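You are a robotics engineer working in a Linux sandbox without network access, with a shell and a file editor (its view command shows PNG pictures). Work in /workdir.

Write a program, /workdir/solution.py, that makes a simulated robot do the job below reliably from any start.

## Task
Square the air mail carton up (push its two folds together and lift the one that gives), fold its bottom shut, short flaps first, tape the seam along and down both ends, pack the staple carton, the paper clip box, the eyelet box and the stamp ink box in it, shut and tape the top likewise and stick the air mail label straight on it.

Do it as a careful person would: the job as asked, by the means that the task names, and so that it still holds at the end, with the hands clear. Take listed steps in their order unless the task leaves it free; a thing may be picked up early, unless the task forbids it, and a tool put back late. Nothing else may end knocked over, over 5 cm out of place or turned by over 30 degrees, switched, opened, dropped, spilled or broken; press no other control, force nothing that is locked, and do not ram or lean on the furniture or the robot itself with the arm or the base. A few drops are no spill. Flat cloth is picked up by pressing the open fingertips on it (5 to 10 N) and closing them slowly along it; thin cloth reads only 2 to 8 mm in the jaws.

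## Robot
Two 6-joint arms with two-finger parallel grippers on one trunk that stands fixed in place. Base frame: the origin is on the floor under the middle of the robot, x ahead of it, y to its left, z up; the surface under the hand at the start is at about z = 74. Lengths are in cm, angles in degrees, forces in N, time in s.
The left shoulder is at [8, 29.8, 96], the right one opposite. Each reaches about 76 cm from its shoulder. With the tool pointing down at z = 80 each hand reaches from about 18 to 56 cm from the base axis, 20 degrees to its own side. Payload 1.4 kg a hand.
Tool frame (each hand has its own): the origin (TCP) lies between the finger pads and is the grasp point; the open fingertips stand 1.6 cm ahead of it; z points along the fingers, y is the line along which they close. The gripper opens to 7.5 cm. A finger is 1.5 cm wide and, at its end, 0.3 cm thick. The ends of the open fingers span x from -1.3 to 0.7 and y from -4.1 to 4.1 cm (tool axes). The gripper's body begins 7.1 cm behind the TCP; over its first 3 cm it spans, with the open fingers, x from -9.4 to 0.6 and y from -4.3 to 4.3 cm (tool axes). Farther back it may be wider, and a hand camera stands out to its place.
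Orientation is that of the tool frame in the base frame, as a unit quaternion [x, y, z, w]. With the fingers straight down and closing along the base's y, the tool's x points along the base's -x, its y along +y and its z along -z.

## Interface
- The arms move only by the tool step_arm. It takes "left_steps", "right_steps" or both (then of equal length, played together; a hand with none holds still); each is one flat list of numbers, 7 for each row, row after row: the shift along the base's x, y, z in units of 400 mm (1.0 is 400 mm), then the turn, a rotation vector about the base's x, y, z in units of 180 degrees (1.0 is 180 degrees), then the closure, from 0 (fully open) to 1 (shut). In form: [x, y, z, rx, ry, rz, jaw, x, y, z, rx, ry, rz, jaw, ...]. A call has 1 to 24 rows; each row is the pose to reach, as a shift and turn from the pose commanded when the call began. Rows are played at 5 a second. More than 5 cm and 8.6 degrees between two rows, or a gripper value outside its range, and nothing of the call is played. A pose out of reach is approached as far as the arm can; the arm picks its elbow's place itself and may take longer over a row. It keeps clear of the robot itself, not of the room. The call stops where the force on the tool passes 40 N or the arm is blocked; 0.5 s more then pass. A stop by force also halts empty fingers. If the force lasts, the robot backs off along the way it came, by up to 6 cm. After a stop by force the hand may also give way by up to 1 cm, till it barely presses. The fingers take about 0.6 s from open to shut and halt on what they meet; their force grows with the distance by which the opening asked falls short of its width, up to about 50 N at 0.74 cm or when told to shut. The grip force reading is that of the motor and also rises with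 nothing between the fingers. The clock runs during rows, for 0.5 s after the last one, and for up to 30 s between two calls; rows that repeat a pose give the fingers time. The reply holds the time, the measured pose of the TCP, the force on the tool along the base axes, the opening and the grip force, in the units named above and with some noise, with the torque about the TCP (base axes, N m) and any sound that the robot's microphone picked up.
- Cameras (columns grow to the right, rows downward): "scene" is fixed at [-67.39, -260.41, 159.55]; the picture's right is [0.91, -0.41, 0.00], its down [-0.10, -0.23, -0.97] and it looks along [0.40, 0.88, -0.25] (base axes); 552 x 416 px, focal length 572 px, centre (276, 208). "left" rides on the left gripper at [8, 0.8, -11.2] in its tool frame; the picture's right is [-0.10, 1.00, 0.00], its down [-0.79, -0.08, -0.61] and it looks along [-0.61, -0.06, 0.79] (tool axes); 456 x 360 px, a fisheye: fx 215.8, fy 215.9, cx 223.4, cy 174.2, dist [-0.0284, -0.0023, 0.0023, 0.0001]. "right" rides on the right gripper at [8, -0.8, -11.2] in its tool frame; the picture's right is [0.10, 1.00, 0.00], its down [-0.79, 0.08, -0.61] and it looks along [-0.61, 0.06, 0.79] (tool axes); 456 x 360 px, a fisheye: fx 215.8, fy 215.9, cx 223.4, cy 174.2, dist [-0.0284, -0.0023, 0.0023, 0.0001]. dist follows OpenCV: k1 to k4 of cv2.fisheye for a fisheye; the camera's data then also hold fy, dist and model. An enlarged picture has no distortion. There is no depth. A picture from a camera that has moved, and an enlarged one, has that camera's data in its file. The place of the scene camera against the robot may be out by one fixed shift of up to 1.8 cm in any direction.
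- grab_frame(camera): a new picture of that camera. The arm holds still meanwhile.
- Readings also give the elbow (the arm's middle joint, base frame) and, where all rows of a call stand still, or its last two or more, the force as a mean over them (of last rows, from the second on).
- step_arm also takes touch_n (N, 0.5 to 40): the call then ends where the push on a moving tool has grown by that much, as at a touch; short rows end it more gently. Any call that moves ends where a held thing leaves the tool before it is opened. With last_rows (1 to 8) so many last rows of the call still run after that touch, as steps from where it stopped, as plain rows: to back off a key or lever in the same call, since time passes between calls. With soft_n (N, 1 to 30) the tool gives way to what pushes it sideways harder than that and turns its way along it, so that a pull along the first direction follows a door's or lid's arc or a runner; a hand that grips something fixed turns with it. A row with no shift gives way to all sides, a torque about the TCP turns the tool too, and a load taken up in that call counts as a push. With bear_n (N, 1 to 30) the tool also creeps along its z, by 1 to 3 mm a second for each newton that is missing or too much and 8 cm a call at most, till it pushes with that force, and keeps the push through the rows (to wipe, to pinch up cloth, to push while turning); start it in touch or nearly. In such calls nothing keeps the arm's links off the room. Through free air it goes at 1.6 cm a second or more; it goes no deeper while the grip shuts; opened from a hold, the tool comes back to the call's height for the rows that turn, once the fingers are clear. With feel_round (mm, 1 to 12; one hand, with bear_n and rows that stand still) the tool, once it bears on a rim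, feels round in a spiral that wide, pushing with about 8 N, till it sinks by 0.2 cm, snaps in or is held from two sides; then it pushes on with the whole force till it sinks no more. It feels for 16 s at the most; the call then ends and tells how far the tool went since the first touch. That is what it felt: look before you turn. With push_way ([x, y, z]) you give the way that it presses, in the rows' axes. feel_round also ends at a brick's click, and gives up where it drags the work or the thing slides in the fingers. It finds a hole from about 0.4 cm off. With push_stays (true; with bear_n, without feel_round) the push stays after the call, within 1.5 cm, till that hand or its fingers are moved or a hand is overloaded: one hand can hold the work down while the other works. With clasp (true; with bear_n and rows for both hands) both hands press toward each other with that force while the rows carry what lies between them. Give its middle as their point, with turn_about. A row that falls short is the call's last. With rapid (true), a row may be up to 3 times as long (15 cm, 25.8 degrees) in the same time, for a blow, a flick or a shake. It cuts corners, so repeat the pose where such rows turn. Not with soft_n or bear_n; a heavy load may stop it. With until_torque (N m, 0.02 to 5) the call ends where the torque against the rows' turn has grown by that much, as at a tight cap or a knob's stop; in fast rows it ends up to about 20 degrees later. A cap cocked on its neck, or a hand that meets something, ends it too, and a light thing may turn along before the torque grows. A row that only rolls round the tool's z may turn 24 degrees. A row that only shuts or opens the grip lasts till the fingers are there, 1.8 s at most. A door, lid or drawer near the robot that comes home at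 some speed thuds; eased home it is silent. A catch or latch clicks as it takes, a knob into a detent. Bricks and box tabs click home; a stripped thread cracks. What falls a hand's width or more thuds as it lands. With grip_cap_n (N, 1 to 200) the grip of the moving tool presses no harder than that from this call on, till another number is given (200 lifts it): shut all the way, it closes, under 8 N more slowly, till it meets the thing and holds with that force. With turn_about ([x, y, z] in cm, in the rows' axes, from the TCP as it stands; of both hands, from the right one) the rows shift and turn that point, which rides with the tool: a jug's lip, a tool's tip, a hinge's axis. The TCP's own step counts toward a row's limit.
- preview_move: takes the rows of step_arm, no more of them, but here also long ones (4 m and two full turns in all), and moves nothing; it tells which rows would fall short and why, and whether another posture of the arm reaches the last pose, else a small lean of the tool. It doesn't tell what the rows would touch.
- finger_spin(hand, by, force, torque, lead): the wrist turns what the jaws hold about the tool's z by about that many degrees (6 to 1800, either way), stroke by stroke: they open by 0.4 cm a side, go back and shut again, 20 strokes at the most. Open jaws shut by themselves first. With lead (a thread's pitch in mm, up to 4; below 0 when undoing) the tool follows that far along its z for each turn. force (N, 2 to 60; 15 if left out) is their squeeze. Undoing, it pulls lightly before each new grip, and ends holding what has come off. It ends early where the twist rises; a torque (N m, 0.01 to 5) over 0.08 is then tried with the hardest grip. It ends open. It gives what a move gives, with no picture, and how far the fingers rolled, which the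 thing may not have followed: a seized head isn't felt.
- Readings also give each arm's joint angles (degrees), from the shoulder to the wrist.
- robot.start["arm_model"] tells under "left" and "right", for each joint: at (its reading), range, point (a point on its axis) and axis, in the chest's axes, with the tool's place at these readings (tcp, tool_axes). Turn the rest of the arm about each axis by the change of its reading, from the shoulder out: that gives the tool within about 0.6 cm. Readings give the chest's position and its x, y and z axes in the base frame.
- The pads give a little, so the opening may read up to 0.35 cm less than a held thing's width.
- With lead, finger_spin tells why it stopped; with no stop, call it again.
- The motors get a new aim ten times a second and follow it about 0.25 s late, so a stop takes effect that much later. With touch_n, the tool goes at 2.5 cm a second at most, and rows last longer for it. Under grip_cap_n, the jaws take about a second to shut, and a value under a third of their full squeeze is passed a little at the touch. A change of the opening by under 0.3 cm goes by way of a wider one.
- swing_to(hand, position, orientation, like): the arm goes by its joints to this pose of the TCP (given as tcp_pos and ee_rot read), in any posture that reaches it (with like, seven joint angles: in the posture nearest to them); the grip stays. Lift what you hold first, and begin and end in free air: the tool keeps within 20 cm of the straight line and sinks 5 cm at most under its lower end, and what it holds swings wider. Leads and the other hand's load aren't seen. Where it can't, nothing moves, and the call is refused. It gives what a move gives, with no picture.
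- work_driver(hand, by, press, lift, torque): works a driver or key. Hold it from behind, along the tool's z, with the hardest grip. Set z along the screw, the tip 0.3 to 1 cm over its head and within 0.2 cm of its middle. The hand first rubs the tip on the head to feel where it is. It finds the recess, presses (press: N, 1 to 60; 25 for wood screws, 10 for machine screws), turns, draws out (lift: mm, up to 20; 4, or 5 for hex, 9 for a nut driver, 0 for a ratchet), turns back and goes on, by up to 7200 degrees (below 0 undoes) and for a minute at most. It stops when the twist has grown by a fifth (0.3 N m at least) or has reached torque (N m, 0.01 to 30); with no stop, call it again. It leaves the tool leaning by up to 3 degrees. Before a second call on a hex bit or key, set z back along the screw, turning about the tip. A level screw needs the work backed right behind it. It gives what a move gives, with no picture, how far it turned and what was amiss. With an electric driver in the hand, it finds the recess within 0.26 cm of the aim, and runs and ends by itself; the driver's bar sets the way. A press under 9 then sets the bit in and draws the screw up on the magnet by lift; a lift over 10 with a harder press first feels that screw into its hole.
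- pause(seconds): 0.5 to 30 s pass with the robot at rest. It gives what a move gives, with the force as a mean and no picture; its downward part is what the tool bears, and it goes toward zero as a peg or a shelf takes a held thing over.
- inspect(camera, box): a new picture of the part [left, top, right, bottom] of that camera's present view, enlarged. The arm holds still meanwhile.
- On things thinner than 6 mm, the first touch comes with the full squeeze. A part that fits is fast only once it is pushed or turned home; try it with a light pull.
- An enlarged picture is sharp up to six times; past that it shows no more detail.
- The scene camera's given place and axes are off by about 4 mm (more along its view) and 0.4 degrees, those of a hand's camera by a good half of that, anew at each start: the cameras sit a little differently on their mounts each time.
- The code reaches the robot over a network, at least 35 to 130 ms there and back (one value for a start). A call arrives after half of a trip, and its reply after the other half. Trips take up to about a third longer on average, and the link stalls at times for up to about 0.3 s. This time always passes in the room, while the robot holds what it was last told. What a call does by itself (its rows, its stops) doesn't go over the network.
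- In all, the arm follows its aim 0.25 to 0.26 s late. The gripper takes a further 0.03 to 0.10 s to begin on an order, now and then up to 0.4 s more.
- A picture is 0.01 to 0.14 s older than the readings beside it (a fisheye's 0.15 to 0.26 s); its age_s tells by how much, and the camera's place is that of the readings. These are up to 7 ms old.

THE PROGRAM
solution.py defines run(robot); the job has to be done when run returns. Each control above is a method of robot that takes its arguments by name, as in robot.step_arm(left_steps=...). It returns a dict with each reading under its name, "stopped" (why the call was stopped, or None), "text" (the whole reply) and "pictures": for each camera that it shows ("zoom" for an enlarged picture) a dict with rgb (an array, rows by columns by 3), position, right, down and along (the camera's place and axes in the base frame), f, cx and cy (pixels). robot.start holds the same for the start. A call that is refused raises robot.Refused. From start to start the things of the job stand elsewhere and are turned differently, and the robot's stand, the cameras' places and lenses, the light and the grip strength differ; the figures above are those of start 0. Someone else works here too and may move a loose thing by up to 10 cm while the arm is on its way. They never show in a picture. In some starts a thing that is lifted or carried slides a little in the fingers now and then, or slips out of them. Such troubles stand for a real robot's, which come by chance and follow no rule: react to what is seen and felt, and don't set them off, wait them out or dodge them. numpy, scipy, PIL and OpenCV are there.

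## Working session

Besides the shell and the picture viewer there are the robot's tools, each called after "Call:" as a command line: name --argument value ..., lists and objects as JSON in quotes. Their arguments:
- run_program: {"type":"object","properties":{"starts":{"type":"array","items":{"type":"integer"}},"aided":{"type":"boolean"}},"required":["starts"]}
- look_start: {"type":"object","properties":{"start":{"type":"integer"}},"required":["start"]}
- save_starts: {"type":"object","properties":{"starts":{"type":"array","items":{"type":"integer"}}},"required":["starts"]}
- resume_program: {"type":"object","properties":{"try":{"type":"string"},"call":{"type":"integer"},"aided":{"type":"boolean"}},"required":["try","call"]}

Start 0 reads:
time_s: 0.0
left_tcp_pos: [33.01, 26.94, 102.57]
left_ee_rot: [0.001, 1.0, -0.002, 0.001]
left_force: [0.3, 0.4, 0.0]
left_wrist_torque: [-0.02, 0.0, -0.03]
left_gripper_width: 7.51
left_grasp_force: 0.0
left_joint angles: [5.5, 10.3, 0.0, 82.9, 86.7, 89.8, 5.4]
left_elbow: [12.7, 29.4, 122.0]
right_tcp_pos: [28.78, -42.26, 95.37]
right_ee_rot: [0.002, 1.0, -0.006, -0.003]
right_force: [0.3, 0.0, -0.3]
right_wrist_torque: [0.0, 0.02, -0.04]
right_gripper_width: 7.51
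right_grasp_force: 0.1
right_joint angles: [-23.9, 6.0, 0.0, 104.3, 69.7, 90.7, -23.7]
right_elbow: [10.3, -31.89, 122.3]
chest position: [-0.0, -0.01, 96.0]
chest axes: [[1.0, 0.0, 0.0], [0.0, 1.0, 0.0], [0.0, 0.0, 1.0]]
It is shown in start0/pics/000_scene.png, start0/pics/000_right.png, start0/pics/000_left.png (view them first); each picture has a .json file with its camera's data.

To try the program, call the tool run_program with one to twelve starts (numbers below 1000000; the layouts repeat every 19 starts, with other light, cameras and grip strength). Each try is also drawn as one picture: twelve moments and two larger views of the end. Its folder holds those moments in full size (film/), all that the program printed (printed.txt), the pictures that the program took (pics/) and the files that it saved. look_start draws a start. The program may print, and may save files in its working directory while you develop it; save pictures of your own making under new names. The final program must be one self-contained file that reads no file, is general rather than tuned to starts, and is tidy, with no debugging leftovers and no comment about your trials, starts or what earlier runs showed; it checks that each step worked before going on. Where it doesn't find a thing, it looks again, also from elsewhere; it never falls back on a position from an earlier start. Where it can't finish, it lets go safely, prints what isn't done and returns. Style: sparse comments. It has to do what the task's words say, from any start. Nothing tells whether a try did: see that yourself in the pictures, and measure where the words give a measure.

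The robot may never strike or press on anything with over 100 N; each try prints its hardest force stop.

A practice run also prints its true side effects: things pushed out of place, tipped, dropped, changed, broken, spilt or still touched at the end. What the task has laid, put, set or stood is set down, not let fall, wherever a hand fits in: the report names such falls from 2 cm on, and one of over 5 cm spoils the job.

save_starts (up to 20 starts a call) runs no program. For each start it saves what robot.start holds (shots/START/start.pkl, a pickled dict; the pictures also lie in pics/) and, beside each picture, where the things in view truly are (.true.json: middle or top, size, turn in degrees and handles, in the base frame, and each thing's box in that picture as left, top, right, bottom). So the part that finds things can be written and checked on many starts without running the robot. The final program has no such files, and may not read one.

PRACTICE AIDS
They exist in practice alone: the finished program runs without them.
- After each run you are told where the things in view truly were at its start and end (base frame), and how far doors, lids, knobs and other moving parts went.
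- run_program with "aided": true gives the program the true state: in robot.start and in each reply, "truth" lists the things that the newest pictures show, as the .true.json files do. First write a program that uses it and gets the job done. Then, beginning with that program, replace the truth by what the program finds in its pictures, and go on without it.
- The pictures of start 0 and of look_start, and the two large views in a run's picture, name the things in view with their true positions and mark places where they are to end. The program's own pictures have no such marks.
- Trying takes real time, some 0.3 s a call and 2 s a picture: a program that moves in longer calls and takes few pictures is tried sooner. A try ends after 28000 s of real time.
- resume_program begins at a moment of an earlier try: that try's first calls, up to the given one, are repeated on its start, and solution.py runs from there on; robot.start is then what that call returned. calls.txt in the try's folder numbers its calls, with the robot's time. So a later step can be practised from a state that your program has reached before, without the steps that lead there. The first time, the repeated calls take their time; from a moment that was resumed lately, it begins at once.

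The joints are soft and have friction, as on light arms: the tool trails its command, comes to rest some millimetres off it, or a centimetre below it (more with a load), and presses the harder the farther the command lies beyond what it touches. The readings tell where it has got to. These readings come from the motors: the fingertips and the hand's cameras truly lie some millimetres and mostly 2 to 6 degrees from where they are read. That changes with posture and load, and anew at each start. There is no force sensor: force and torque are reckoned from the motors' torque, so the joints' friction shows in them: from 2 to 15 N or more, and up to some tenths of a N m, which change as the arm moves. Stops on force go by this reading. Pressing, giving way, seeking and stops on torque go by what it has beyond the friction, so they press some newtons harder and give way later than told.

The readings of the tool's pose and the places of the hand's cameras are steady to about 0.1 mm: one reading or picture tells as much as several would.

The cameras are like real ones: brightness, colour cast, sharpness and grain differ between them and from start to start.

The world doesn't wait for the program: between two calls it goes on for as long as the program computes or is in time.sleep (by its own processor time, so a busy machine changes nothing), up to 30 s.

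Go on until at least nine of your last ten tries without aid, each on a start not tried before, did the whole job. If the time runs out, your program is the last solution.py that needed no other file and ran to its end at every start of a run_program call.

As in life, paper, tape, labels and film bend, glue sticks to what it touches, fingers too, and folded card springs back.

```bash
cd /workdir; ls -laR . | head -50; cat start0/pics/*.json; nproc; free -g; python3 -c "import numpy, scipy, cv2, PIL; print(numpy.__version__, scipy.__version__, cv2.__version__, PIL.__version__)"; python3 --version
```

```text
.:
total 16
drwxr-xr-x  4 agent agent 4096 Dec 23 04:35 .
drwxr-xr-x 22 root  root  4096 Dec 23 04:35 ..
drwxr-xr-x  2 agent agent 4096 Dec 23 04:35 pics
drwxr-xr-x  3 agent agent 4096 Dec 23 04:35 start0

./pics:
total 8
drwxr-xr-x 2 agent agent 4096 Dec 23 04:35 .
drwxr-xr-x 4 agent agent 4096 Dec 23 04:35 ..

./start0:
total 12
drwxr-xr-x 3 agent agent 4096 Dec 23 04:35 .
drwxr-xr-x 4 agent agent 4096 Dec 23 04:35 ..
drwxr-xr-x 2 agent agent 4096 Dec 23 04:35 pics

./start0/pics:
total 756
drwxr-xr-x 2 agent agent   4096 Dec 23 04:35 .
drwxr-xr-x 3 agent agent   4096 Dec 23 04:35 ..
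-rw-r--r-- 1 agent agent    271 Jan  1  1970 000_left.json
-rw-r--r-- 1 agent agent 216121 Jan  1  1970 000_left.png
-rw-r--r-- 1 agent agent    275 Jan  1  1970 000_right.json
-rw-r--r-- 1 agent agent 218258 Jan  1  1970 000_right.png
-rw-r--r-- 1 agent agent    198 Jan  1  1970 000_scene.json
-rw-r--r-- 1 agent agent 313061 Jan  1  1970 000_scene.png
{"position": [24.99, 27.74, 113.56], "right": [0.1, 0.995, -0.0035], "down": [0.7857, -0.0768, 0.6138], "along": [0.6105, -0.0641, -0.7894], "f": 215.8, "cx": 223.4, "cy": 174.2, "fy": 215.9, "dist": [-0.0284, -0.0023, 0.0023, 0.0001], "model": "fisheye", "age_s": 0.167}{"position": [20.87, -42.89, 106.63], "right": [-0.0943, 0.9955, -0.0122], "down": [0.7903, 0.0822, 0.6071], "along": [0.6054, 0.0476, -0.7945], "f": 215.8, "cx": 223.4, "cy": 174.2, "fy": 215.9, "dist": [-0.0284, -0.0023, 0.0023, 0.0001], "model": "fisheye", "age_s": 0.233}{"position": [-67.39, -260.41, 159.55], "right": [0.9118, -0.4106, 0.0], "down": [-0.102, -0.2264, -0.9687], "along": [0.3978, 0.8832, -0.2483], "f": 571.5, "cx": 276.0, "cy": 208.0, "age_s": 0.025}2
               total        used        free      shared  buff/cache   available
Mem:               3           0           3           0           0           3
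Swap:              0           0           0
2.3.5 1.16.1 4.12.0 12.3.0
Python 3.13.15
```

View /workdir/start0/pics/000_scene.png

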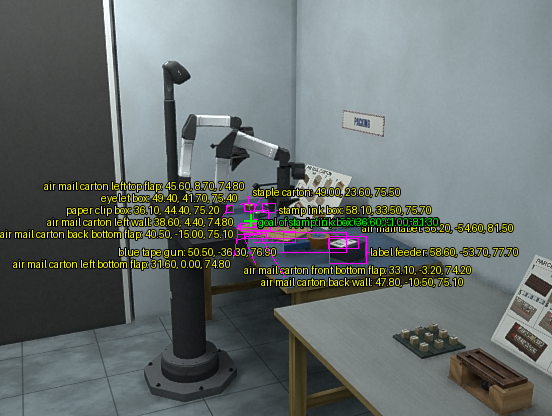

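View /workdir/start0/pics/000_right.png

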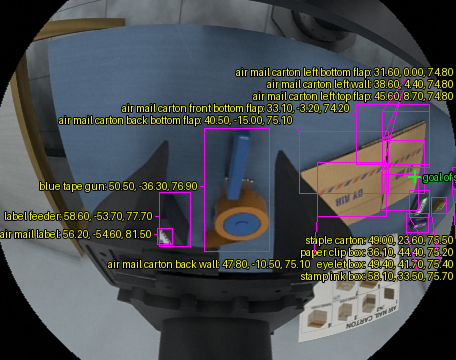

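View /workdir/start0/pics/000_left.png

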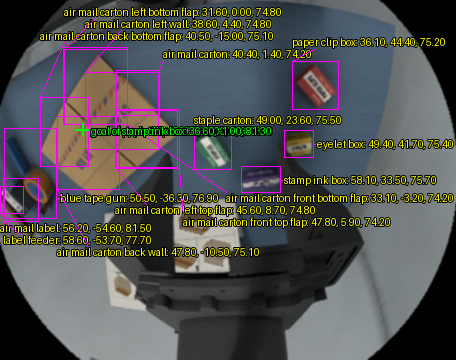

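Call:
save_starts --starts '[0,1,2,3,4,5,6,7,8,9,10,11,12,13,14,15,16,17,18]'

```text
shots/0: start.pkl, pics/000_scene.true.json, pics/000_right.true.json, pics/000_left.true.json
shots/1: start.pkl, pics/000_scene.true.json, pics/000_right.true.json, pics/000_left.true.json
shots/2: start.pkl, pics/000_scene.true.json, pics/000_right.true.json, pics/000_left.true.json
shots/3: start.pkl, pics/000_scene.true.json, pics/000_right.true.json, pics/000_left.true.json
shots/4: start.pkl, pics/000_scene.true.json, pics/000_right.true.json, pics/000_left.true.json
shots/5: start.pkl, pics/000_scene.true.json, pics/000_right.true.json, pics/000_left.true.json
shots/6: start.pkl, pics/000_scene.true.json, pics/000_right.true.json, pics/000_left.true.json
shots/7: start.pkl, pics/000_scene.true.json, pics/000_right.true.json, pics/000_left.true.json
shots/8: start.pkl, pics/000_scene.true.json, pics/000_right.true.json, pics/000_left.true.json
shots/9: start.pkl, pics/000_scene.true.json, pics/000_right.true.json, pics/000_left.true.json
shots/10: start.pkl, pics/000_scene.true.json, pics/000_right.true.json, pics/000_left.true.json
shots/11: start.pkl, pics/000_scene.true.json, pics/000_right.true.json, pics/000_left.true.json
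shots/12: start.pkl, pics/000_scene.true.json, pics/000_right.true.json, pics/000_left.true.json
shots/13: start.pkl, pics/000_scene.true.json, pics/000_right.true.json, pics/000_left.true.json
shots/14: start.pkl, pics/000_scene.true.json, pics/000_right.true.json, pics/000_left.true.json
shots/15: start.pkl, pics/000_scene.true.json, pics/000_right.true.json, pics/000_left.true.json
shots/16: start.pkl, pics/000_scene.true.json, pics/000_right.true.json, pics/000_left.true.json
shots/17: start.pkl, pics/000_scene.true.json, pics/000_right.true.json, pics/000_left.true.json
shots/18: start.pkl, pics/000_scene.true.json, pics/000_right.true.json, pics/000_left.true.json
```

```bash
cd /workdir; ls -R shots/0; python3 -c "
import json,pickle
for c in ['scene','left','right']:
    d=json.load(open(f'shots/0/pics/000_{c}.true.json'))
    print(c)
    for t in (d if isinstance(d,list) else d.items()): print('  ',t)
s=pickle.load(open('shots/0/start.pkl','rb'))
for k,v in s.items():
    if k=='pictures':
        for c,p in v.items(): print(c,{a:(b if a!='rgb' else b.shape) for a,b in p.items()})
    else: print(k,v)
"
```

```text
shots/0:
pics
start.pkl

shots/0/pics:
000_left.json
000_left.png
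000_left.true.json
000_right.json
000_right.png
000_right.true.json
000_scene.json
000_scene.png
000_scene.true.json
scene
   ('time_s', 0.0)
   ('things', [{'name': 'air mail carton', 'centre': [40.4, 1.4, 74.2], 'size': [21.0, 10.1, 0.4], 'yaw': -58.0, 'tilt': 0, 'foot_top_z': [74.0, 74.3]}, {'name': 'staple carton', 'centre': [49.0, 23.6, 75.5], 'size': [7.5, 4.5, 3.0], 'yaw': -156.0, 'tilt': 0, 'foot_top_z': [74.0, 77.0], 'box': [253, 210, 268, 219]}, {'name': 'air mail carton inside', 'top': [36.6, -1.0, 81.3], 'size': [19.8, 12.8], 'yaw': -58.0}, {'name': 'paper clip box', 'centre': [36.1, 44.4, 75.2], 'size': [7.0, 5.0, 2.4], 'yaw': -136.0, 'tilt': 0, 'foot_top_z': [74.0, 76.4], 'box': [226, 205, 233, 212]}, {'name': 'eyelet box', 'centre': [49.4, 41.7, 75.4], 'size': [5.5, 4.0, 2.8], 'yaw': 97.0, 'tilt': 0, 'foot_top_z': [74.0, 76.8], 'box': [244, 203, 254, 211]}, {'name': 'stamp ink box', 'centre': [58.1, 33.5, 75.7], 'size': [8.5, 3.4, 3.4], 'yaw': -85.0, 'tilt': 0, 'foot_top_z': [74.0, 77.4], 'box': [262, 203, 275, 212]}, {'name': 'air mail label', 'centre': [56.2, -54.6, 81.5], 'size': [7.6, 11.4, 0.0], 'yaw': -69.0, 'tilt': 0, 'foot_top_z': [81.4, 81.6], 'box': [328, 238, 358, 248]}, {'name': 'blue tape gun', 'centre': [50.5, -36.3, 76.9], 'size': [30.7, 12.5, 5.8], 'yaw': 1.0, 'tilt': 0, 'foot_top_z': [74.0, 79.8], 'handles': [[41.1, -38.1, 76.9]], 'box': [283, 232, 346, 252]}, {'name': 'air mail carton left top flap', 'centre': [45.6, 8.7, 74.8], 'handles': [[47.9, 10.2, 74.8]], 'moves': 'turns', 'axis': [-0.53, 0.85, -0.03], 'pivot': [42.6, 6.8, 74.8], 'now': 0.0, 'shut_open': [90.0, 0.0], 'box': [251, 220, 278, 226]}, {'name': 'air mail carton back bottom flap', 'centre': [40.5, -15.0, 75.1], 'handles': [[39.9, -19.4, 75.1]], 'moves': 'turns', 'axis': [0.53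, -0.85, 0.0], 'pivot': [43.5, -13.2, 75.1], 'now': 0.0, 'shut_open': [90.0, 0.0], 'box': [253, 231, 295, 242]}, {'name': 'air mail carton left wall', 'centre': [38.6, 4.4, 74.8], 'moves': 'turns', 'axis': [-0.85, -0.53, 0.0], 'pivot': [42.3, -1.6, 74.9], 'now': 2.0, 'shut_open': [90.0, 0.0], 'box': [240, 223, 270, 230]}, {'name': 'label feeder', 'centre': [58.6, -53.7, 77.7], 'size': [12.0, 11.8, 7.5], 'yaw': -69.0, 'tilt': 0, 'foot_top_z': [74.0, 81.5], 'box': [329, 236, 366, 263]}, {'name': 'air mail carton front top flap', 'centre': [47.8, 5.9, 74.2], 'handles': [[50.1, 7.4, 74.2]], 'moves': 'turns', 'axis': [0.53, -0.85, 0.0], 'pivot': [44.7, 4.1, 74.2], 'now': 0.0, 'shut_open': [90.0, 0.0]}, {'name': 'air mail carton left bottom flap', 'centre': [31.6, 0.0, 74.8], 'handles': [[30.4, -3.3, 74.9]], 'moves': 'turns', 'axis': [0.53, -0.85, 0.03], 'pivot': [34.6, 1.9, 74.8], 'now': 0.0, 'shut_open': [90.0, 0.0], 'box': [237, 227, 261, 234]}, {'name': 'air mail carton front bottom flap', 'centre': [33.1, -3.2, 74.2], 'handles': [[29.0, -1.7, 74.2]], 'moves': 'turns', 'axis': [-0.53, 0.85, 0.0], 'pivot': [36.1, -1.3, 74.2], 'now': 0.0, 'shut_open': [90.0, 0.0], 'box': [244, 233, 266, 238]}, {'name': 'air mail carton back wall', 'centre': [47.8, -10.5, 75.1], 'moves': 'turns', 'axis': [-0.85, -0.53, 0.0], 'pivot': [53.3, -19.4, 74.9], 'now': 178.0, 'shut_open': [90.0, 0.0], 'box': [261, 226, 307, 238]}])
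left
   ('time_s', 0.0)
   ('things', [{'name': 'air mail carton', 'centre': [40.4, 1.4, 74.2], 'size': [21.0, 10.1, 0.4], 'yaw': -58.0, 'tilt': 0, 'foot_top_z': [74.0, 74.3], 'box': [116, 70, 159, 115]}, {'name': 'staple carton', 'centre': [49.0, 23.6, 75.5], 'size': [7.5, 4.5, 3.0], 'yaw': -156.0, 'tilt': 0, 'foot_top_z': [74.0, 77.0], 'box': [194, 127, 231, 169]}, {'name': 'air mail carton inside', 'top': [36.6, -1.0, 81.3], 'size': [19.8, 12.8], 'yaw': -58.0}, {'name': 'paper clip box', 'centre': [36.1, 44.4, 75.2], 'size': [7.0, 5.0, 2.4], 'yaw': -136.0, 'tilt': 0, 'foot_top_z': [74.0, 76.4], 'box': [292, 61, 338, 109]}, {'name': 'eyelet box', 'centre': [49.4, 41.7, 75.4], 'size': [5.5, 4.0, 2.8], 'yaw': 97.0, 'tilt': 0, 'foot_top_z': [74.0, 76.8], 'box': [284, 130, 313, 157]}, {'name': 'stamp ink box', 'centre': [58.1, 33.5, 75.7], 'size': [8.5, 3.4, 3.4], 'yaw': -85.0, 'tilt': 0, 'foot_top_z': [74.0, 77.4], 'box': [241, 166, 280, 192]}, {'name': 'air mail label', 'centre': [56.2, -54.6, 81.5], 'size': [7.6, 11.4, 0.0], 'yaw': -69.0, 'tilt': 0, 'foot_top_z': [81.4, 81.6], 'box': [0, 186, 23, 213]}, {'name': 'blue tape gun', 'centre': [50.5, -36.3, 76.9], 'size': [30.7, 12.5, 5.8], 'yaw': 1.0, 'tilt': 0, 'foot_top_z': [74.0, 79.8], 'handles': [[41.1, -38.1, 76.9]], 'box': [4, 128, 56, 218]}, {'name': 'air mail carton left top flap', 'centre': [45.6, 8.7, 74.8], 'handles': [[47.9, 10.2, 74.8]], 'moves': 'turns', 'axis': [-0.53, 0.85, -0.03], 'pivot': [42.6, 6.8, 74.8], 'now': 0.0, 'shut_open': [90.0, 0.0], 'box': [115, 109, 177, 167]}, {'name': 'air mail carton back bottom flap', 'centre': [40.5, -15.0, 75.1], 'handles': [[39.9, -19.4, 75.1]], 'moves': 'turns', 'axis': [0.53, -0.85, 0.0], 'pivot': [43.5, -13.2, 75.1], 'now': 0.0, 'shut_open': [90.0, 0.0], 'box': [40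, 97, 88, 166]}, {'name': 'air mail carton left wall', 'centre': [38.6, 4.4, 74.8], 'moves': 'turns', 'axis': [-0.85, -0.53, 0.0], 'pivot': [42.3, -1.6, 74.9], 'now': 2.0, 'shut_open': [90.0, 0.0], 'box': [85, 72, 158, 149]}, {'name': 'label feeder', 'centre': [58.6, -53.7, 77.7], 'size': [12.0, 11.8, 7.5], 'yaw': -69.0, 'tilt': 0, 'foot_top_z': [74.0, 81.5], 'box': [3, 178, 38, 221]}, {'name': 'air mail carton front top flap', 'centre': [47.8, 5.9, 74.2], 'handles': [[50.1, 7.4, 74.2]], 'moves': 'turns', 'axis': [0.53, -0.85, 0.0], 'pivot': [44.7, 4.1, 74.2], 'now': 0.0, 'shut_open': [90.0, 0.0], 'box': [116, 110, 179, 168]}, {'name': 'air mail carton left bottom flap', 'centre': [31.6, 0.0, 74.8], 'handles': [[30.4, -3.3, 74.9]], 'moves': 'turns', 'axis': [0.53, -0.85, 0.03], 'pivot': [34.6, 1.9, 74.8], 'now': 0.0, 'shut_open': [90.0, 0.0], 'box': [64, 49, 127, 124]}, {'name': 'air mail carton front bottom flap', 'centre': [33.1, -3.2, 74.2], 'handles': [[29.0, -1.7, 74.2]], 'moves': 'turns', 'axis': [-0.53, 0.85, 0.0], 'pivot': [36.1, -1.3, 74.2], 'now': 0.0, 'shut_open': [90.0, 0.0], 'box': [63, 47, 127, 124]}, {'name': 'air mail carton back wall', 'centre': [47.8, -10.5, 75.1], 'moves': 'turns', 'axis': [-0.85, -0.53, 0.0], 'pivot': [53.3, -19.4, 74.9], 'now': 178.0, 'shut_open': [90.0, 0.0], 'box': [57, 116, 119, 189]}])
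right
   ('time_s', 0.0)
   ('things', [{'name': 'air mail carton', 'centre': [40.4, 1.4, 74.2], 'size': [21.0, 10.1, 0.4], 'yaw': -58.0, 'tilt': 0, 'foot_top_z': [74.0, 74.3]}, {'name': 'staple carton', 'centre': [49.0, 23.6, 75.5], 'size': [7.5, 4.5, 3.0], 'yaw': -156.0, 'tilt': 0, 'foot_top_z': [74.0, 77.0], 'box': [409, 190, 429, 217]}, {'name': 'air mail carton inside', 'top': [36.6, -1.0, 81.3], 'size': [19.8, 12.8], 'yaw': -58.0}, {'name': 'paper clip box', 'centre': [36.1, 44.4, 75.2], 'size': [7.0, 5.0, 2.4], 'yaw': -136.0, 'tilt': 0, 'foot_top_z': [74.0, 76.4], 'box': [452, 167, 460, 189]}, {'name': 'eyelet box', 'centre': [49.4, 41.7, 75.4], 'size': [5.5, 4.0, 2.8], 'yaw': 97.0, 'tilt': 0, 'foot_top_z': [74.0, 76.8], 'box': [431, 197, 446, 213]}, {'name': 'stamp ink box', 'centre': [58.1, 33.5, 75.7], 'size': [8.5, 3.4, 3.4], 'yaw': -85.0, 'tilt': 0, 'foot_top_z': [74.0, 77.4], 'box': [406, 213, 428, 232]}, {'name': 'air mail label', 'centre': [56.2, -54.6, 81.5], 'size': [7.6, 11.4, 0.0], 'yaw': -69.0, 'tilt': 0, 'foot_top_z': [81.4, 81.6], 'box': [157, 228, 172, 244]}, {'name': 'blue tape gun', 'centre': [50.5, -36.3, 76.9], 'size': [30.7, 12.5, 5.8], 'yaw': 1.0, 'tilt': 0, 'foot_top_z': [74.0, 79.8], 'handles': [[41.1, -38.1, 76.9]], 'box': [204, 128, 269, 251]}, {'name': 'air mail carton left top flap', 'centre': [45.6, 8.7, 74.8], 'handles': [[47.9, 10.2, 74.8]], 'moves': 'turns', 'axis': [-0.53, 0.85, -0.03], 'pivot': [42.6, 6.8, 74.8], 'now': 0.0, 'shut_open': [90.0, 0.0], 'box': [381, 174, 418, 210]}, {'name': 'air mail carton back bottom flap', 'centre': [40.5, -15.0, 75.1], 'handles': [[39.9, -19.4, 75.1]], 'moves': 'turns', 'axis': [0.53, -0.85, 0.0], 'pivot': [43.5, -13.2, 75.1], 'now': 0.0, 'shut_open': [90.0, 0.0], 'box': [299, 131, 388, 193]}, {'name':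 'air mail carton left wall', 'centre': [38.6, 4.4, 74.8], 'moves': 'turns', 'axis': [-0.85, -0.53, 0.0], 'pivot': [42.3, -1.6, 74.9], 'now': 2.0, 'shut_open': [90.0, 0.0], 'box': [382, 140, 424, 193]}, {'name': 'label feeder', 'centre': [58.6, -53.7, 77.7], 'size': [12.0, 11.8, 7.5], 'yaw': -69.0, 'tilt': 0, 'foot_top_z': [74.0, 81.5], 'box': [159, 192, 190, 246]}, {'name': 'air mail carton front top flap', 'centre': [47.8, 5.9, 74.2], 'handles': [[50.1, 7.4, 74.2]], 'moves': 'turns', 'axis': [0.53, -0.85, 0.0], 'pivot': [44.7, 4.1, 74.2], 'now': 0.0, 'shut_open': [90.0, 0.0]}, {'name': 'air mail carton left bottom flap', 'centre': [31.6, 0.0, 74.8], 'handles': [[30.4, -3.3, 74.9]], 'moves': 'turns', 'axis': [0.53, -0.85, 0.03], 'pivot': [34.6, 1.9, 74.8], 'now': 0.0, 'shut_open': [90.0, 0.0], 'box': [382, 111, 429, 167]}, {'name': 'air mail carton front bottom flap', 'centre': [33.1, -3.2, 74.2], 'handles': [[29.0, -1.7, 74.2]], 'moves': 'turns', 'axis': [-0.53, 0.85, 0.0], 'pivot': [36.1, -1.3, 74.2], 'now': 0.0, 'shut_open': [90.0, 0.0], 'box': [356, 104, 429, 164]}, {'name': 'air mail carton back wall', 'centre': [47.8, -10.5, 75.1], 'moves': 'turns', 'axis': [-0.85, -0.53, 0.0], 'pivot': [53.3, -19.4, 74.9], 'now': 178.0, 'shut_open': [90.0, 0.0], 'box': [317, 162, 386, 216]}])
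stopped None
text time_s: 0.0
left_tcp_pos: [33.01, 26.94, 102.57]
left_ee_rot: [0.001, 1.0, -0.002, 0.001]
left_force: [0.3, 0.4, 0.0]
left_wrist_torque: [-0.02, 0.0, -0.03]
left_gripper_width: 7.51
left_grasp_force: 0.0
left_joint angles: [5.5, 10.3, 0.0, 82.9, 86.7, 89.8, 5.4]
left_elbow: [12.7, 29.4, 122.0]
right_tcp_pos: [28.78, -42.26, 95.37]
right_ee_rot: [0.002, 1.0, -0.006, -0.003]
right_force: [0.3, 0.0, -0.3]
right_wrist_torque: [0.0, 0.02, -0.04]
right_gripper_width: 7.51
right_grasp_force: 0.1
right_joint angles: [-23.9, 6.0, 0.0, 104.3, 69.7, 90.7, -23.7]
right_elbow: [10.3, -31.89, 122.3]
chest position: [-0.0, -0.01, 96.0]
chest axes: [[1.0, 0.0, 0.0], [0.0, 1.0, 0.0], [0.0, 0.0, 1.0]]
time_s 0.0
left_tcp_pos [33.01, 26.94, 102.57]
left_ee_rot [0.001, 1.0, -0.002, 0.001]
left_force [0.3, 0.4, 0.0]
left_wrist_torque [-0.02, 0.0, -0.03]
left_gripper_width 7.51
left_grasp_force 0.0
left_joint angles [5.5, 10.3, 0.0, 82.9, 86.7, 89.8, 5.4]
left_elbow [12.7, 29.4, 122.0]
right_tcp_pos [28.78, -42.26, 95.37]
right_ee_rot [0.002, 1.0, -0.006, -0.003]
right_force [0.3, 0.0, -0.3]
right_wrist_torque [0.0, 0.02, -0.04]
right_gripper_width 7.51
right_grasp_force 0.1
right_joint angles [-23.9, 6.0, 0.0, 104.3, 69.7, 90.7, -23.7]
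right_elbow [10.3, -31.89, 122.3]
chest position [-0.0, -0.01, 96.0]
chest axes [[1.0, 0.0, 0.0], [0.0, 1.0, 0.0], [0.0, 0.0, 1.0]]
scene {'position': array([ -67.39, -260.41,  159.55]), 'right': array([ 0.9118, -0.4106,  0.    ]), 'down': array([-0.102 , -0.2264, -0.9687]), 'along': array([ 0.3978,  0.8832, -0.2483]), 'f': 571.5, 'cx': 276.0, 'cy': 208.0, 'age_s': 0.025, 'rgb': (416, 552, 3)}
right {'position': array([ 20.87, -42.89, 106.63]), 'right': array([-0.0943,  0.9955, -0.0122]), 'down': array([0.7903, 0.0822, 0.6071]), 'along': array([ 0.6054,  0.0476, -0.7945]), 'f': 215.8, 'cx': 223.4, 'cy': 174.2, 'fy': 215.9, 'dist': array([-0.0284, -0.0023,  0.0023,  0.0001]), 'model': 'fisheye', 'age_s': 0.233, 'rgb': (360, 456, 3)}
left {'position': array([ 24.99,  27.74, 113.56]), 'right': array([ 0.1   ,  0.995 , -0.0035]), 'down': array([ 0.7857, -0.0768,  0.6138]), 'along': array([ 0.6105, -0.0641, -0.7894]), 'f': 215.8, 'cx': 223.4, 'cy': 174.2, 'fy': 215.9, 'dist': array([-0.0284, -0.0023,  0.0023,  0.0001]), 'model': 'fisheye', 'age_s': 0.167, 'rgb': (360, 456, 3)}
arm_model {'left': {'at': [5.53, 10.29, 0.0, 82.9, 86.69, 89.85, 5.38], 'range': [[-148.0, 173.0], [-88.0, 118.0], [0.0, 0.0], [2.0, 175.0], [-88.0, 88.0], [2.0, 178.0], [-118.0, 118.0]], 'point': [[6.0, 30.0, -4.09], [7.99, 29.8, 0.0], [7.99, 29.8, 0.0], [12.68, 29.35, 25.98], [37.36, 26.96, 30.6], [41.31, 26.58, 23.21], [37.39, 26.95, 19.67]], 'axis': [[0.0, 0.0, -1.0], [0.0964, 0.9953, 0.0], [0.0, 0.0, 0.0], [0.0964, 0.9953, 0.0], [0.0964, 0.9953, 0.0], [0.9953, -0.0964, 0.0022], [-0.002, 0.0029, 1.0]], 'slides': [False, False, False, False, False, False, False], 'tcp': [33.01, 26.92, 6.57], 'tool_axes': [[-1.0, 0.0026, -0.002], [0.0026, 1.0, -0.0029], [0.002, -0.0029, -1.0]]}, 'right': {'at': [-23.93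, 5.97, 0.0, 104.31, 69.7, 90.73, -23.72], 'range': [[-148.0, 173.0], [-88.0, 118.0], [0.0, 0.0], [2.0, 175.0], [-88.0, 88.0], [2.0, 178.0], [-118.0, 118.0]], 'point': [[6.0, -30.0, -4.09], [7.83, -30.81, 0.0], [7.83, -30.81, 0.0], [10.34, -31.92, 26.26], [33.25, -42.09, 23.39], [36.86, -43.69, 15.99], [33.23, -42.13, 12.46]], 'axis': [[0.0, 0.0, 1.0], [0.4056, 0.9141, 0.0], [0.0, 0.0, 0.0], [0.4056, 0.9141, 0.0], [0.4056, 0.9141, 0.0], [-0.9141, 0.4056, -0.0004], [-0.0049, -0.0119, -0.9999]], 'slides': [False, False, False, False, False, False, False], 'tcp': [28.77, -42.27, -0.62], 'tool_axes': [[-1.0, 0.0036, 0.0048], [0.0035, 0.9999, -0.0119], [-0.0049, -0.0119, -0.9999]]}}
```

```bash
cd /workdir; cat > tools_truth.py <<'E'
import json,pickle,sys
def things(s):
    out={}
    for c in ['scene','left','right']:
        for t in json.load(open(f'/workdir/shots/{s}/pics/000_{c}.true.json'))['things']:
            out.setdefault(t['name'],t)
    return out
if __name__=='__main__':
    for s in range(19):
        T=things(s); st=pickle.load(open(f'/workdir/shots/{s}/start.pkl','rb'))
        print('---',s,st['left_tcp_pos'],st['right_tcp_pos'],st['chest position'],st['pictures']['scene']['position'])
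        for n,t in T.items():
            if 'flap' in n or 'wall' in n: continue
            print('  ',n,t.get('centre',t.get('top')),t.get('size'),t.get('yaw'),t.get('handles',''))
E
python3 tools_truth.py
```

```text
--- 0 [33.01, 26.94, 102.57] [28.78, -42.26, 95.37] [-0.0, -0.01, 96.0] [ -67.39 -260.41  159.55]
   air mail carton [40.4, 1.4, 74.2] [21.0, 10.1, 0.4] -58.0 
   staple carton [49.0, 23.6, 75.5] [7.5, 4.5, 3.0] -156.0 
   air mail carton inside [36.6, -1.0, 81.3] [19.8, 12.8] -58.0 
   paper clip box [36.1, 44.4, 75.2] [7.0, 5.0, 2.4] -136.0 
   eyelet box [49.4, 41.7, 75.4] [5.5, 4.0, 2.8] 97.0 
   stamp ink box [58.1, 33.5, 75.7] [8.5, 3.4, 3.4] -85.0 
   air mail label [56.2, -54.6, 81.5] [7.6, 11.4, 0.0] -69.0 
   blue tape gun [50.5, -36.3, 76.9] [30.7, 12.5, 5.8] 1.0 [[41.1, -38.1, 76.9]]
   label feeder [58.6, -53.7, 77.7] [12.0, 11.8, 7.5] -69.0 
--- 1 [23.47, 36.82, 99.89] [27.07, 2.21, 95.75] [0.0, 0.01, 96.01] [  8.48  -6.52 180.56]
   air mail carton [25.1, 15.2, 74.2] [21.0, 10.1, 0.4] -92.0 
   staple carton [22.6, 43.0, 75.5] [7.5, 4.5, 3.0] -120.0 
   air mail carton inside [20.6, 15.3, 81.3] [19.8, 12.8] -92.0 
   paper clip box [33.1, 40.1, 75.2] [7.0, 5.0, 2.4] 62.0 
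   eyelet box [50.4, 22.4, 75.4] [5.5, 4.0, 2.8] -125.0 
   stamp ink box [46.8, 35.6, 75.7] [8.5, 3.4, 3.4] -136.0 
   air mail label [43.5, -40.0, 81.5] [7.6, 11.4, 0.0] -90.0 
   blue tape gun [29.9, -26.6, 76.9] [30.7, 12.5, 5.8] 10.0 [[21.0, -29.9, 76.9]]
--- 2 [21.72, 50.52, 100.94] [26.76, -4.88, 95.62] [0.01, -0.01, 95.99] [  1.06 -85.14 105.51]
   air mail carton [46.5, 9.7, 74.2] [21.0, 10.1, 0.4] -44.0 
   staple carton [38.7, 27.3, 75.5] [7.5, 4.5, 3.0] 158.0 
   air mail carton inside [43.3, 6.5, 81.3] [19.8, 12.8] -44.0 
   paper clip box [44.6, 41.4, 75.2] [7.0, 5.0, 2.4] 88.0 
   eyelet box [53.0, 29.4, 75.4] [5.5, 4.0, 2.8] -172.0 
   stamp ink box [67.6, 33.5, 75.7] [8.5, 3.4, 3.4] 0.0 
   air mail label [49.5, -43.1, 81.5] [7.6, 11.4, 0.0] -82.0 
   blue tape gun [53.4, -24.6, 76.9] [30.7, 12.5, 5.8] 11.0 [[44.6, -28.1, 76.9]]
--- 3 [27.46, 57.62, 95.68] [26.97, -4.78, 95.64] [0.01, 0.02, 96.01] [ -5.48 -86.12 112.77]
   staple carton [55.9, 44.6, 75.5] [7.5, 4.5, 3.0] -71.0 
   air mail carton inside [51.3, 5.8, 81.3] [19.8, 12.8] -138.0 
   paper clip box [34.8, 41.2, 75.2] [7.0, 5.0, 2.4] -31.0 
   eyelet box [31.6, 26.9, 75.4] [5.5, 4.0, 2.8] 94.0 
   stamp ink box [63.4, 28.2, 75.7] [8.5, 3.4, 3.4] -180.0 
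   air mail label [58.5, -50.0, 81.5] [7.6, 11.4, 0.0] -90.0 
--- 4 [15.81, 53.83, 100.48] [26.92, 4.98, 95.76] [0.01, -0.0, 95.99] [ 16.04 -80.88 110.84]
   staple carton [28.8, 49.4, 75.5] [7.5, 4.5, 3.0] -51.0 
   air mail carton inside [35.5, 17.0, 81.3] [19.8, 12.8] -90.0 
   paper clip box [38.0, 52.9, 75.2] [7.0, 5.0, 2.4] 113.0 
   eyelet box [51.8, 34.5, 75.4] [5.5, 4.0, 2.8] 41.0 
   stamp ink box [52.1, 46.6, 75.7] [8.5, 3.4, 3.4] -137.0 
   air mail label [53.5, -35.0, 81.5] [7.6, 11.4, 0.0] -90.0 
--- 5 [23.08, 60.39, 95.61] [27.2, 0.2, 95.65] [-0.02, 0.0, 95.99] [ 14.39 -75.85 111.54]
   air mail carton [35.2, 8.9, 74.2] [21.0, 10.1, 0.4] -31.0 
   staple carton [46.1, 36.9, 75.5] [7.5, 4.5, 3.0] 96.0 
   air mail carton inside [32.9, 5.1, 81.3] [19.8, 12.8] -31.0 
   paper clip box [24.1, 38.2, 75.2] [7.0, 5.0, 2.4] -6.0 
   eyelet box [47.2, 23.6, 75.4] [5.5, 4.0, 2.8] 83.0 
   stamp ink box [37.8, 45.5, 75.7] [8.5, 3.4, 3.4] -73.0 
   air mail label [57.9, -26.3, 81.5] [7.6, 11.4, 0.0] -107.0 
   blue tape gun [35.0, -21.8, 76.9] [30.7, 12.5, 5.8] 26.0 [[27.4, -27.6, 76.9]]
--- 6 [33.24, 29.58, 99.49] [27.27, 0.21, 95.64] [-0.02, -0.01, 95.98] [  13.24 -123.44  122.05]
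   air mail carton [32.2, 3.7, 74.2] [21.0, 10.1, 0.4] -94.0 
   staple carton [33.9, 25.0, 75.5] [7.5, 4.5, 3.0] 38.0 
   air mail carton inside [27.7, 4.1, 81.3] [19.8, 12.8] -94.0 
   paper clip box [60.2, 35.9, 75.2] [7.0, 5.0, 2.4] -121.0 
   eyelet box [28.7, 34.5, 75.4] [5.5, 4.0, 2.8] 102.0 
   stamp ink box [46.0, 52.0, 75.7] [8.5, 3.4, 3.4] -17.0 
   air mail label [57.0, -41.1, 81.5] [7.6, 11.4, 0.0] -102.0 
--- 7 [31.45, 23.79, 98.89] [26.71, -5.56, 95.58] [-0.01, 0.0, 96.0] [  -9.28 -118.5   133.29]
   air mail carton [30.6, 7.4, 74.2] [21.0, 10.1, 0.4] -72.0 
   staple carton [29.7, 23.6, 75.5] [7.5, 4.5, 3.0] -3.0 
   air mail carton inside [26.4, 6.0, 81.3] [19.8, 12.8] -72.0 
   paper clip box [55.7, 38.8, 75.2] [7.0, 5.0, 2.4] 129.0 
   eyelet box [45.7, 25.7, 75.4] [5.5, 4.0, 2.8] 149.0 
   stamp ink box [43.5, 36.2, 75.7] [8.5, 3.4, 3.4] -28.0 
   air mail label [58.0, -39.7, 81.5] [7.6, 11.4, 0.0] -103.0 
--- 8 [30.95, 30.24, 95.53] [27.2, -1.18, 95.67] [0.01, 0.01, 96.01] [ -4.94 -78.41 107.46]
   staple carton [42.9, 44.7, 75.5] [7.5, 4.5, 3.0] -176.0 
   air mail carton inside [39.4, 16.3, 81.3] [19.8, 12.8] -72.0 
   paper clip box [58.4, 34.5, 75.2] [7.0, 5.0, 2.4] 3.0 
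   eyelet box [62.9, 20.1, 75.4] [5.5, 4.0, 2.8] 20.0 
   stamp ink box [28.3, 36.3, 75.7] [8.5, 3.4, 3.4] 120.0 
   air mail label [65.6, -40.5, 81.5] [7.6, 11.4, 0.0] -56.0 
   blue tape gun [42.1, -29.4, 76.9] [30.7, 12.5, 5.8] -1.0 [[32.7, -31.0, 76.9]]
--- 9 [29.55, 55.77, 95.7] [31.27, -11.43, 95.59] [-0.0, 0.01, 96.0] [ 19.8  -91.28 115.12]
   air mail carton [47.9, 2.1, 74.2] [21.0, 10.1, 0.4] -77.0 
   staple carton [45.9, 19.0, 75.5] [7.5, 4.5, 3.0] 29.0 
   air mail carton inside [43.5, 1.1, 81.3] [19.8, 12.8] -77.0 
   paper clip box [61.3, 25.3, 75.2] [7.0, 5.0, 2.4] -172.0 
   eyelet box [73.9, 23.0, 75.4] [5.5, 4.0, 2.8] 3.0 
   stamp ink box [49.0, 47.8, 75.7] [8.5, 3.4, 3.4] 71.0 
   air mail label [76.5, -45.4, 81.5] [7.6, 11.4, 0.0] -125.0 
--- 10 [20.33, 51.99, 101.34] [27.21, -3.33, 95.61] [-0.01, 0.0, 96.0] [  0.74 -76.31 105.86]
   staple carton [39.1, 47.4, 75.5] [7.5, 4.5, 3.0] 79.0 
   air mail carton inside [44.2, 8.7, 81.3] [19.8, 12.8] -88.0 
   paper clip box [68.4, 43.1, 75.2] [7.0, 5.0, 2.4] 77.0 
   eyelet box [53.2, 24.2, 75.4] [5.5, 4.0, 2.8] 16.0 
   stamp ink box [54.7, 52.5, 75.7] [8.5, 3.4, 3.4] -79.0 
   air mail label [63.5, -40.0, 81.5] [7.6, 11.4, 0.0] -90.0 
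   blue tape gun [49.9, -26.6, 76.9] [30.7, 12.5, 5.8] 10.0 [[41.0, -29.9, 76.9]]
--- 11 [32.39, 22.76, 99.29] [25.79, -9.25, 100.37] [0.01, -0.01, 96.0] [ -5.51  19.57 215.39]
   air mail carton [30.0, 2.0, 74.2] [21.0, 10.1, 0.4] -90.0 
   staple carton [47.4, 2.3, 75.5] [7.5, 4.5, 3.0] -126.0 
   air mail carton inside [25.5, 2.0, 81.3] [19.8, 12.8] -90.0 
   paper clip box [47.0, 25.0, 75.2] [7.0, 5.0, 2.4] -135.0 
   eyelet box [40.4, 40.7, 75.4] [5.5, 4.0, 2.8] -15.0 
   stamp ink box [51.2, 14.0, 75.7] [8.5, 3.4, 3.4] 94.0 
   air mail label [43.5, -50.0, 81.5] [7.6, 11.4, 0.0] -90.0 
   blue tape gun [29.9, -36.6, 76.9] [30.7, 12.5, 5.8] 10.0 [[21.0, -39.9, 76.9]]
--- 12 [32.26, 26.42, 95.55] [27.35, -1.1, 95.59] [-0.01, 0.01, 95.99] [ -2.19 -78.05 113.71]
   staple carton [25.3, 45.2, 75.5] [7.5, 4.5, 3.0] 171.0 
   air mail carton inside [35.5, 12.0, 81.3] [19.8, 12.8] -90.0 
   paper clip box [31.0, 32.6, 75.2] [7.0, 5.0, 2.4] -9.0 
   eyelet box [39.8, 26.4, 75.4] [5.5, 4.0, 2.8] 95.0 
   stamp ink box [58.0, 14.7, 75.7] [8.5, 3.4, 3.4] -166.0 
   air mail label [53.5, -40.0, 81.5] [7.6, 11.4, 0.0] -90.0 
   blue tape gun [39.9, -26.6, 76.9] [30.7, 12.5, 5.8] 10.0 [[31.0, -29.9, 76.9]]
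--- 13 [29.65, 25.95, 103.0] [27.21, -0.9, 95.65] [-0.0, 0.0, 95.99] [ -0.32 -86.72 108.19]
   staple carton [24.4, 31.7, 75.5] [7.5, 4.5, 3.0] 136.0 
   air mail carton inside [34.6, 13.9, 81.3] [19.8, 12.8] -129.0 
   paper clip box [43.9, 41.5, 75.2] [7.0, 5.0, 2.4] 27.0 
   eyelet box [41.8, 29.4, 75.4] [5.5, 4.0, 2.8] -91.0 
   stamp ink box [54.7, 22.1, 75.7] [8.5, 3.4, 3.4] 177.0 
   air mail label [56.9, -44.9, 81.5] [7.6, 11.4, 0.0] -74.0 
--- 14 [19.58, 51.97, 102.17] [27.29, -2.5, 95.6] [-0.0, -0.02, 96.0] [  10.92 -116.48  116.92]
   air mail carton [40.5, 12.9, 74.2] [21.0, 10.1, 0.4] 9.0 
   staple carton [40.3, 33.8, 75.5] [7.5, 4.5, 3.0] 138.0 
   air mail carton inside [41.2, 8.5, 81.3] [19.8, 12.8] 9.0 
   paper clip box [47.9, 49.9, 75.2] [7.0, 5.0, 2.4] -19.0 
   eyelet box [57.3, 40.4, 75.4] [5.5, 4.0, 2.8] 151.0 
   stamp ink box [68.6, 34.4, 75.7] [8.5, 3.4, 3.4] -130.0 
   air mail label [69.7, -32.7, 81.5] [7.6, 11.4, 0.0] -111.0 
   blue tape gun [47.0, -25.4, 76.9] [30.7, 12.5, 5.8] 3.0 [[37.8, -27.6, 76.9]]
--- 15 [31.51, 23.97, 100.02] [29.39, -40.9, 95.39] [-0.01, -0.0, 96.0] [  -8.12 -129.78  117.84]
   air mail carton [36.2, 4.0, 74.2] [21.0, 10.1, 0.4] -61.0 
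   staple carton [55.2, 34.6, 75.5] [7.5, 4.5, 3.0] 37.0 
   air mail carton inside [32.3, 1.8, 81.3] [19.8, 12.8] -61.0 
   paper clip box [24.0, 30.7, 75.2] [7.0, 5.0, 2.4] 117.0 
   eyelet box [34.9, 25.6, 75.4] [5.5, 4.0, 2.8] -20.0 
   stamp ink box [41.9, 40.2, 75.7] [8.5, 3.4, 3.4] 157.0 
   air mail label [41.8, -48.8, 81.5] [7.6, 11.4, 0.0] -113.0 
   label feeder [44.2, -49.9, 77.7] [12.0, 11.8, 7.5] -113.0 
   blue tape gun [46.0, -29.2, 76.9] [30.7, 12.5, 5.8] 1.0 [[36.7, -31.1, 76.9]]
--- 16 [22.92, 49.63, 99.37] [26.39, -7.64, 99.46] [-0.01, 0.02, 96.0] [  5.35 -71.92 128.05]
   air mail carton [38.9, 4.5, 74.2] [21.0, 10.1, 0.4] -80.0 
   staple carton [62.9, 28.4, 75.5] [7.5, 4.5, 3.0] 180.0 
   air mail carton inside [34.5, 3.7, 81.3] [19.8, 12.8] -80.0 
   paper clip box [49.2, 22.0, 75.2] [7.0, 5.0, 2.4] 11.0 
   eyelet box [55.6, 40.8, 75.4] [5.5, 4.0, 2.8] -86.0 
   stamp ink box [67.7, 17.1, 75.7] [8.5, 3.4, 3.4] 90.0 
   air mail label [68.0, -34.3, 81.5] [7.6, 11.4, 0.0] -63.0 
   blue tape gun [43.6, -27.6, 76.9] [30.7, 12.5, 5.8] 5.0 [[34.4, -30.2, 76.9]]
--- 17 [26.07, 46.93, 98.75] [30.83, -12.61, 95.57] [-0.02, 0.0, 95.99] [-10.07 -77.58 124.72]
   staple carton [30.2, 15.8, 75.5] [7.5, 4.5, 3.0] 84.0 
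   air mail carton inside [48.5, -4.1, 81.3] [19.8, 12.8] 158.0 
   paper clip box [55.6, 34.3, 75.2] [7.0, 5.0, 2.4] -170.0 
   eyelet box [42.1, 14.7, 75.4] [5.5, 4.0, 2.8] -106.0 
   stamp ink box [38.2, 28.8, 75.7] [8.5, 3.4, 3.4] -50.0 
   air mail label [52.9, -48.7, 81.5] [7.6, 11.4, 0.0] -59.0 
   blue tape gun [38.9, -30.4, 76.9] [30.7, 12.5, 5.8] 4.0 [[29.7, -32.7, 76.9]]
--- 18 [33.49, 21.17, 95.53] [32.29, -8.22, 95.63] [0.01, 0.0, 96.02] [ -10.85 -125.76  138.  ]
   air mail carton [35.6, 4.3, 74.2] [21.0, 10.1, 0.4] -68.0 
   staple carton [43.1, 22.0, 75.5] [7.5, 4.5, 3.0] 89.0 
   air mail carton inside [31.5, 2.6, 81.3] [19.8, 12.8] -68.0 
   paper clip box [59.3, 27.5, 75.2] [7.0, 5.0, 2.4] 130.0 
   eyelet box [54.3, 8.4, 75.4] [5.5, 4.0, 2.8] 60.0 
   stamp ink box [58.7, 41.1, 75.7] [8.5, 3.4, 3.4] -176.0 
   air mail label [49.0, -52.1, 81.5] [7.6, 11.4, 0.0] -125.0 
```

```bash
cd /workdir; python3 -c "
from PIL import Image
ims=[Image.open(f'shots/{s}/pics/000_scene.png') for s in range(12)]
W=Image.new('RGB',(552*4,416*3))
for i,m in enumerate(ims): W.paste(m,((i%4)*552,(i//4)*416))
W.save('pics/m_scene.png')
W=Image.new('RGB',(456*4,360*3))
for i in range(6):
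  for j,c in enumerate(['right','left']):
    k=2*i+j
    W.paste(Image.open(f'shots/{i}/pics/000_{c}.png'),((k%4)*456,(k//4)*360))
W.save('pics/m_hand.png')
"
```

```text
(no output)
```

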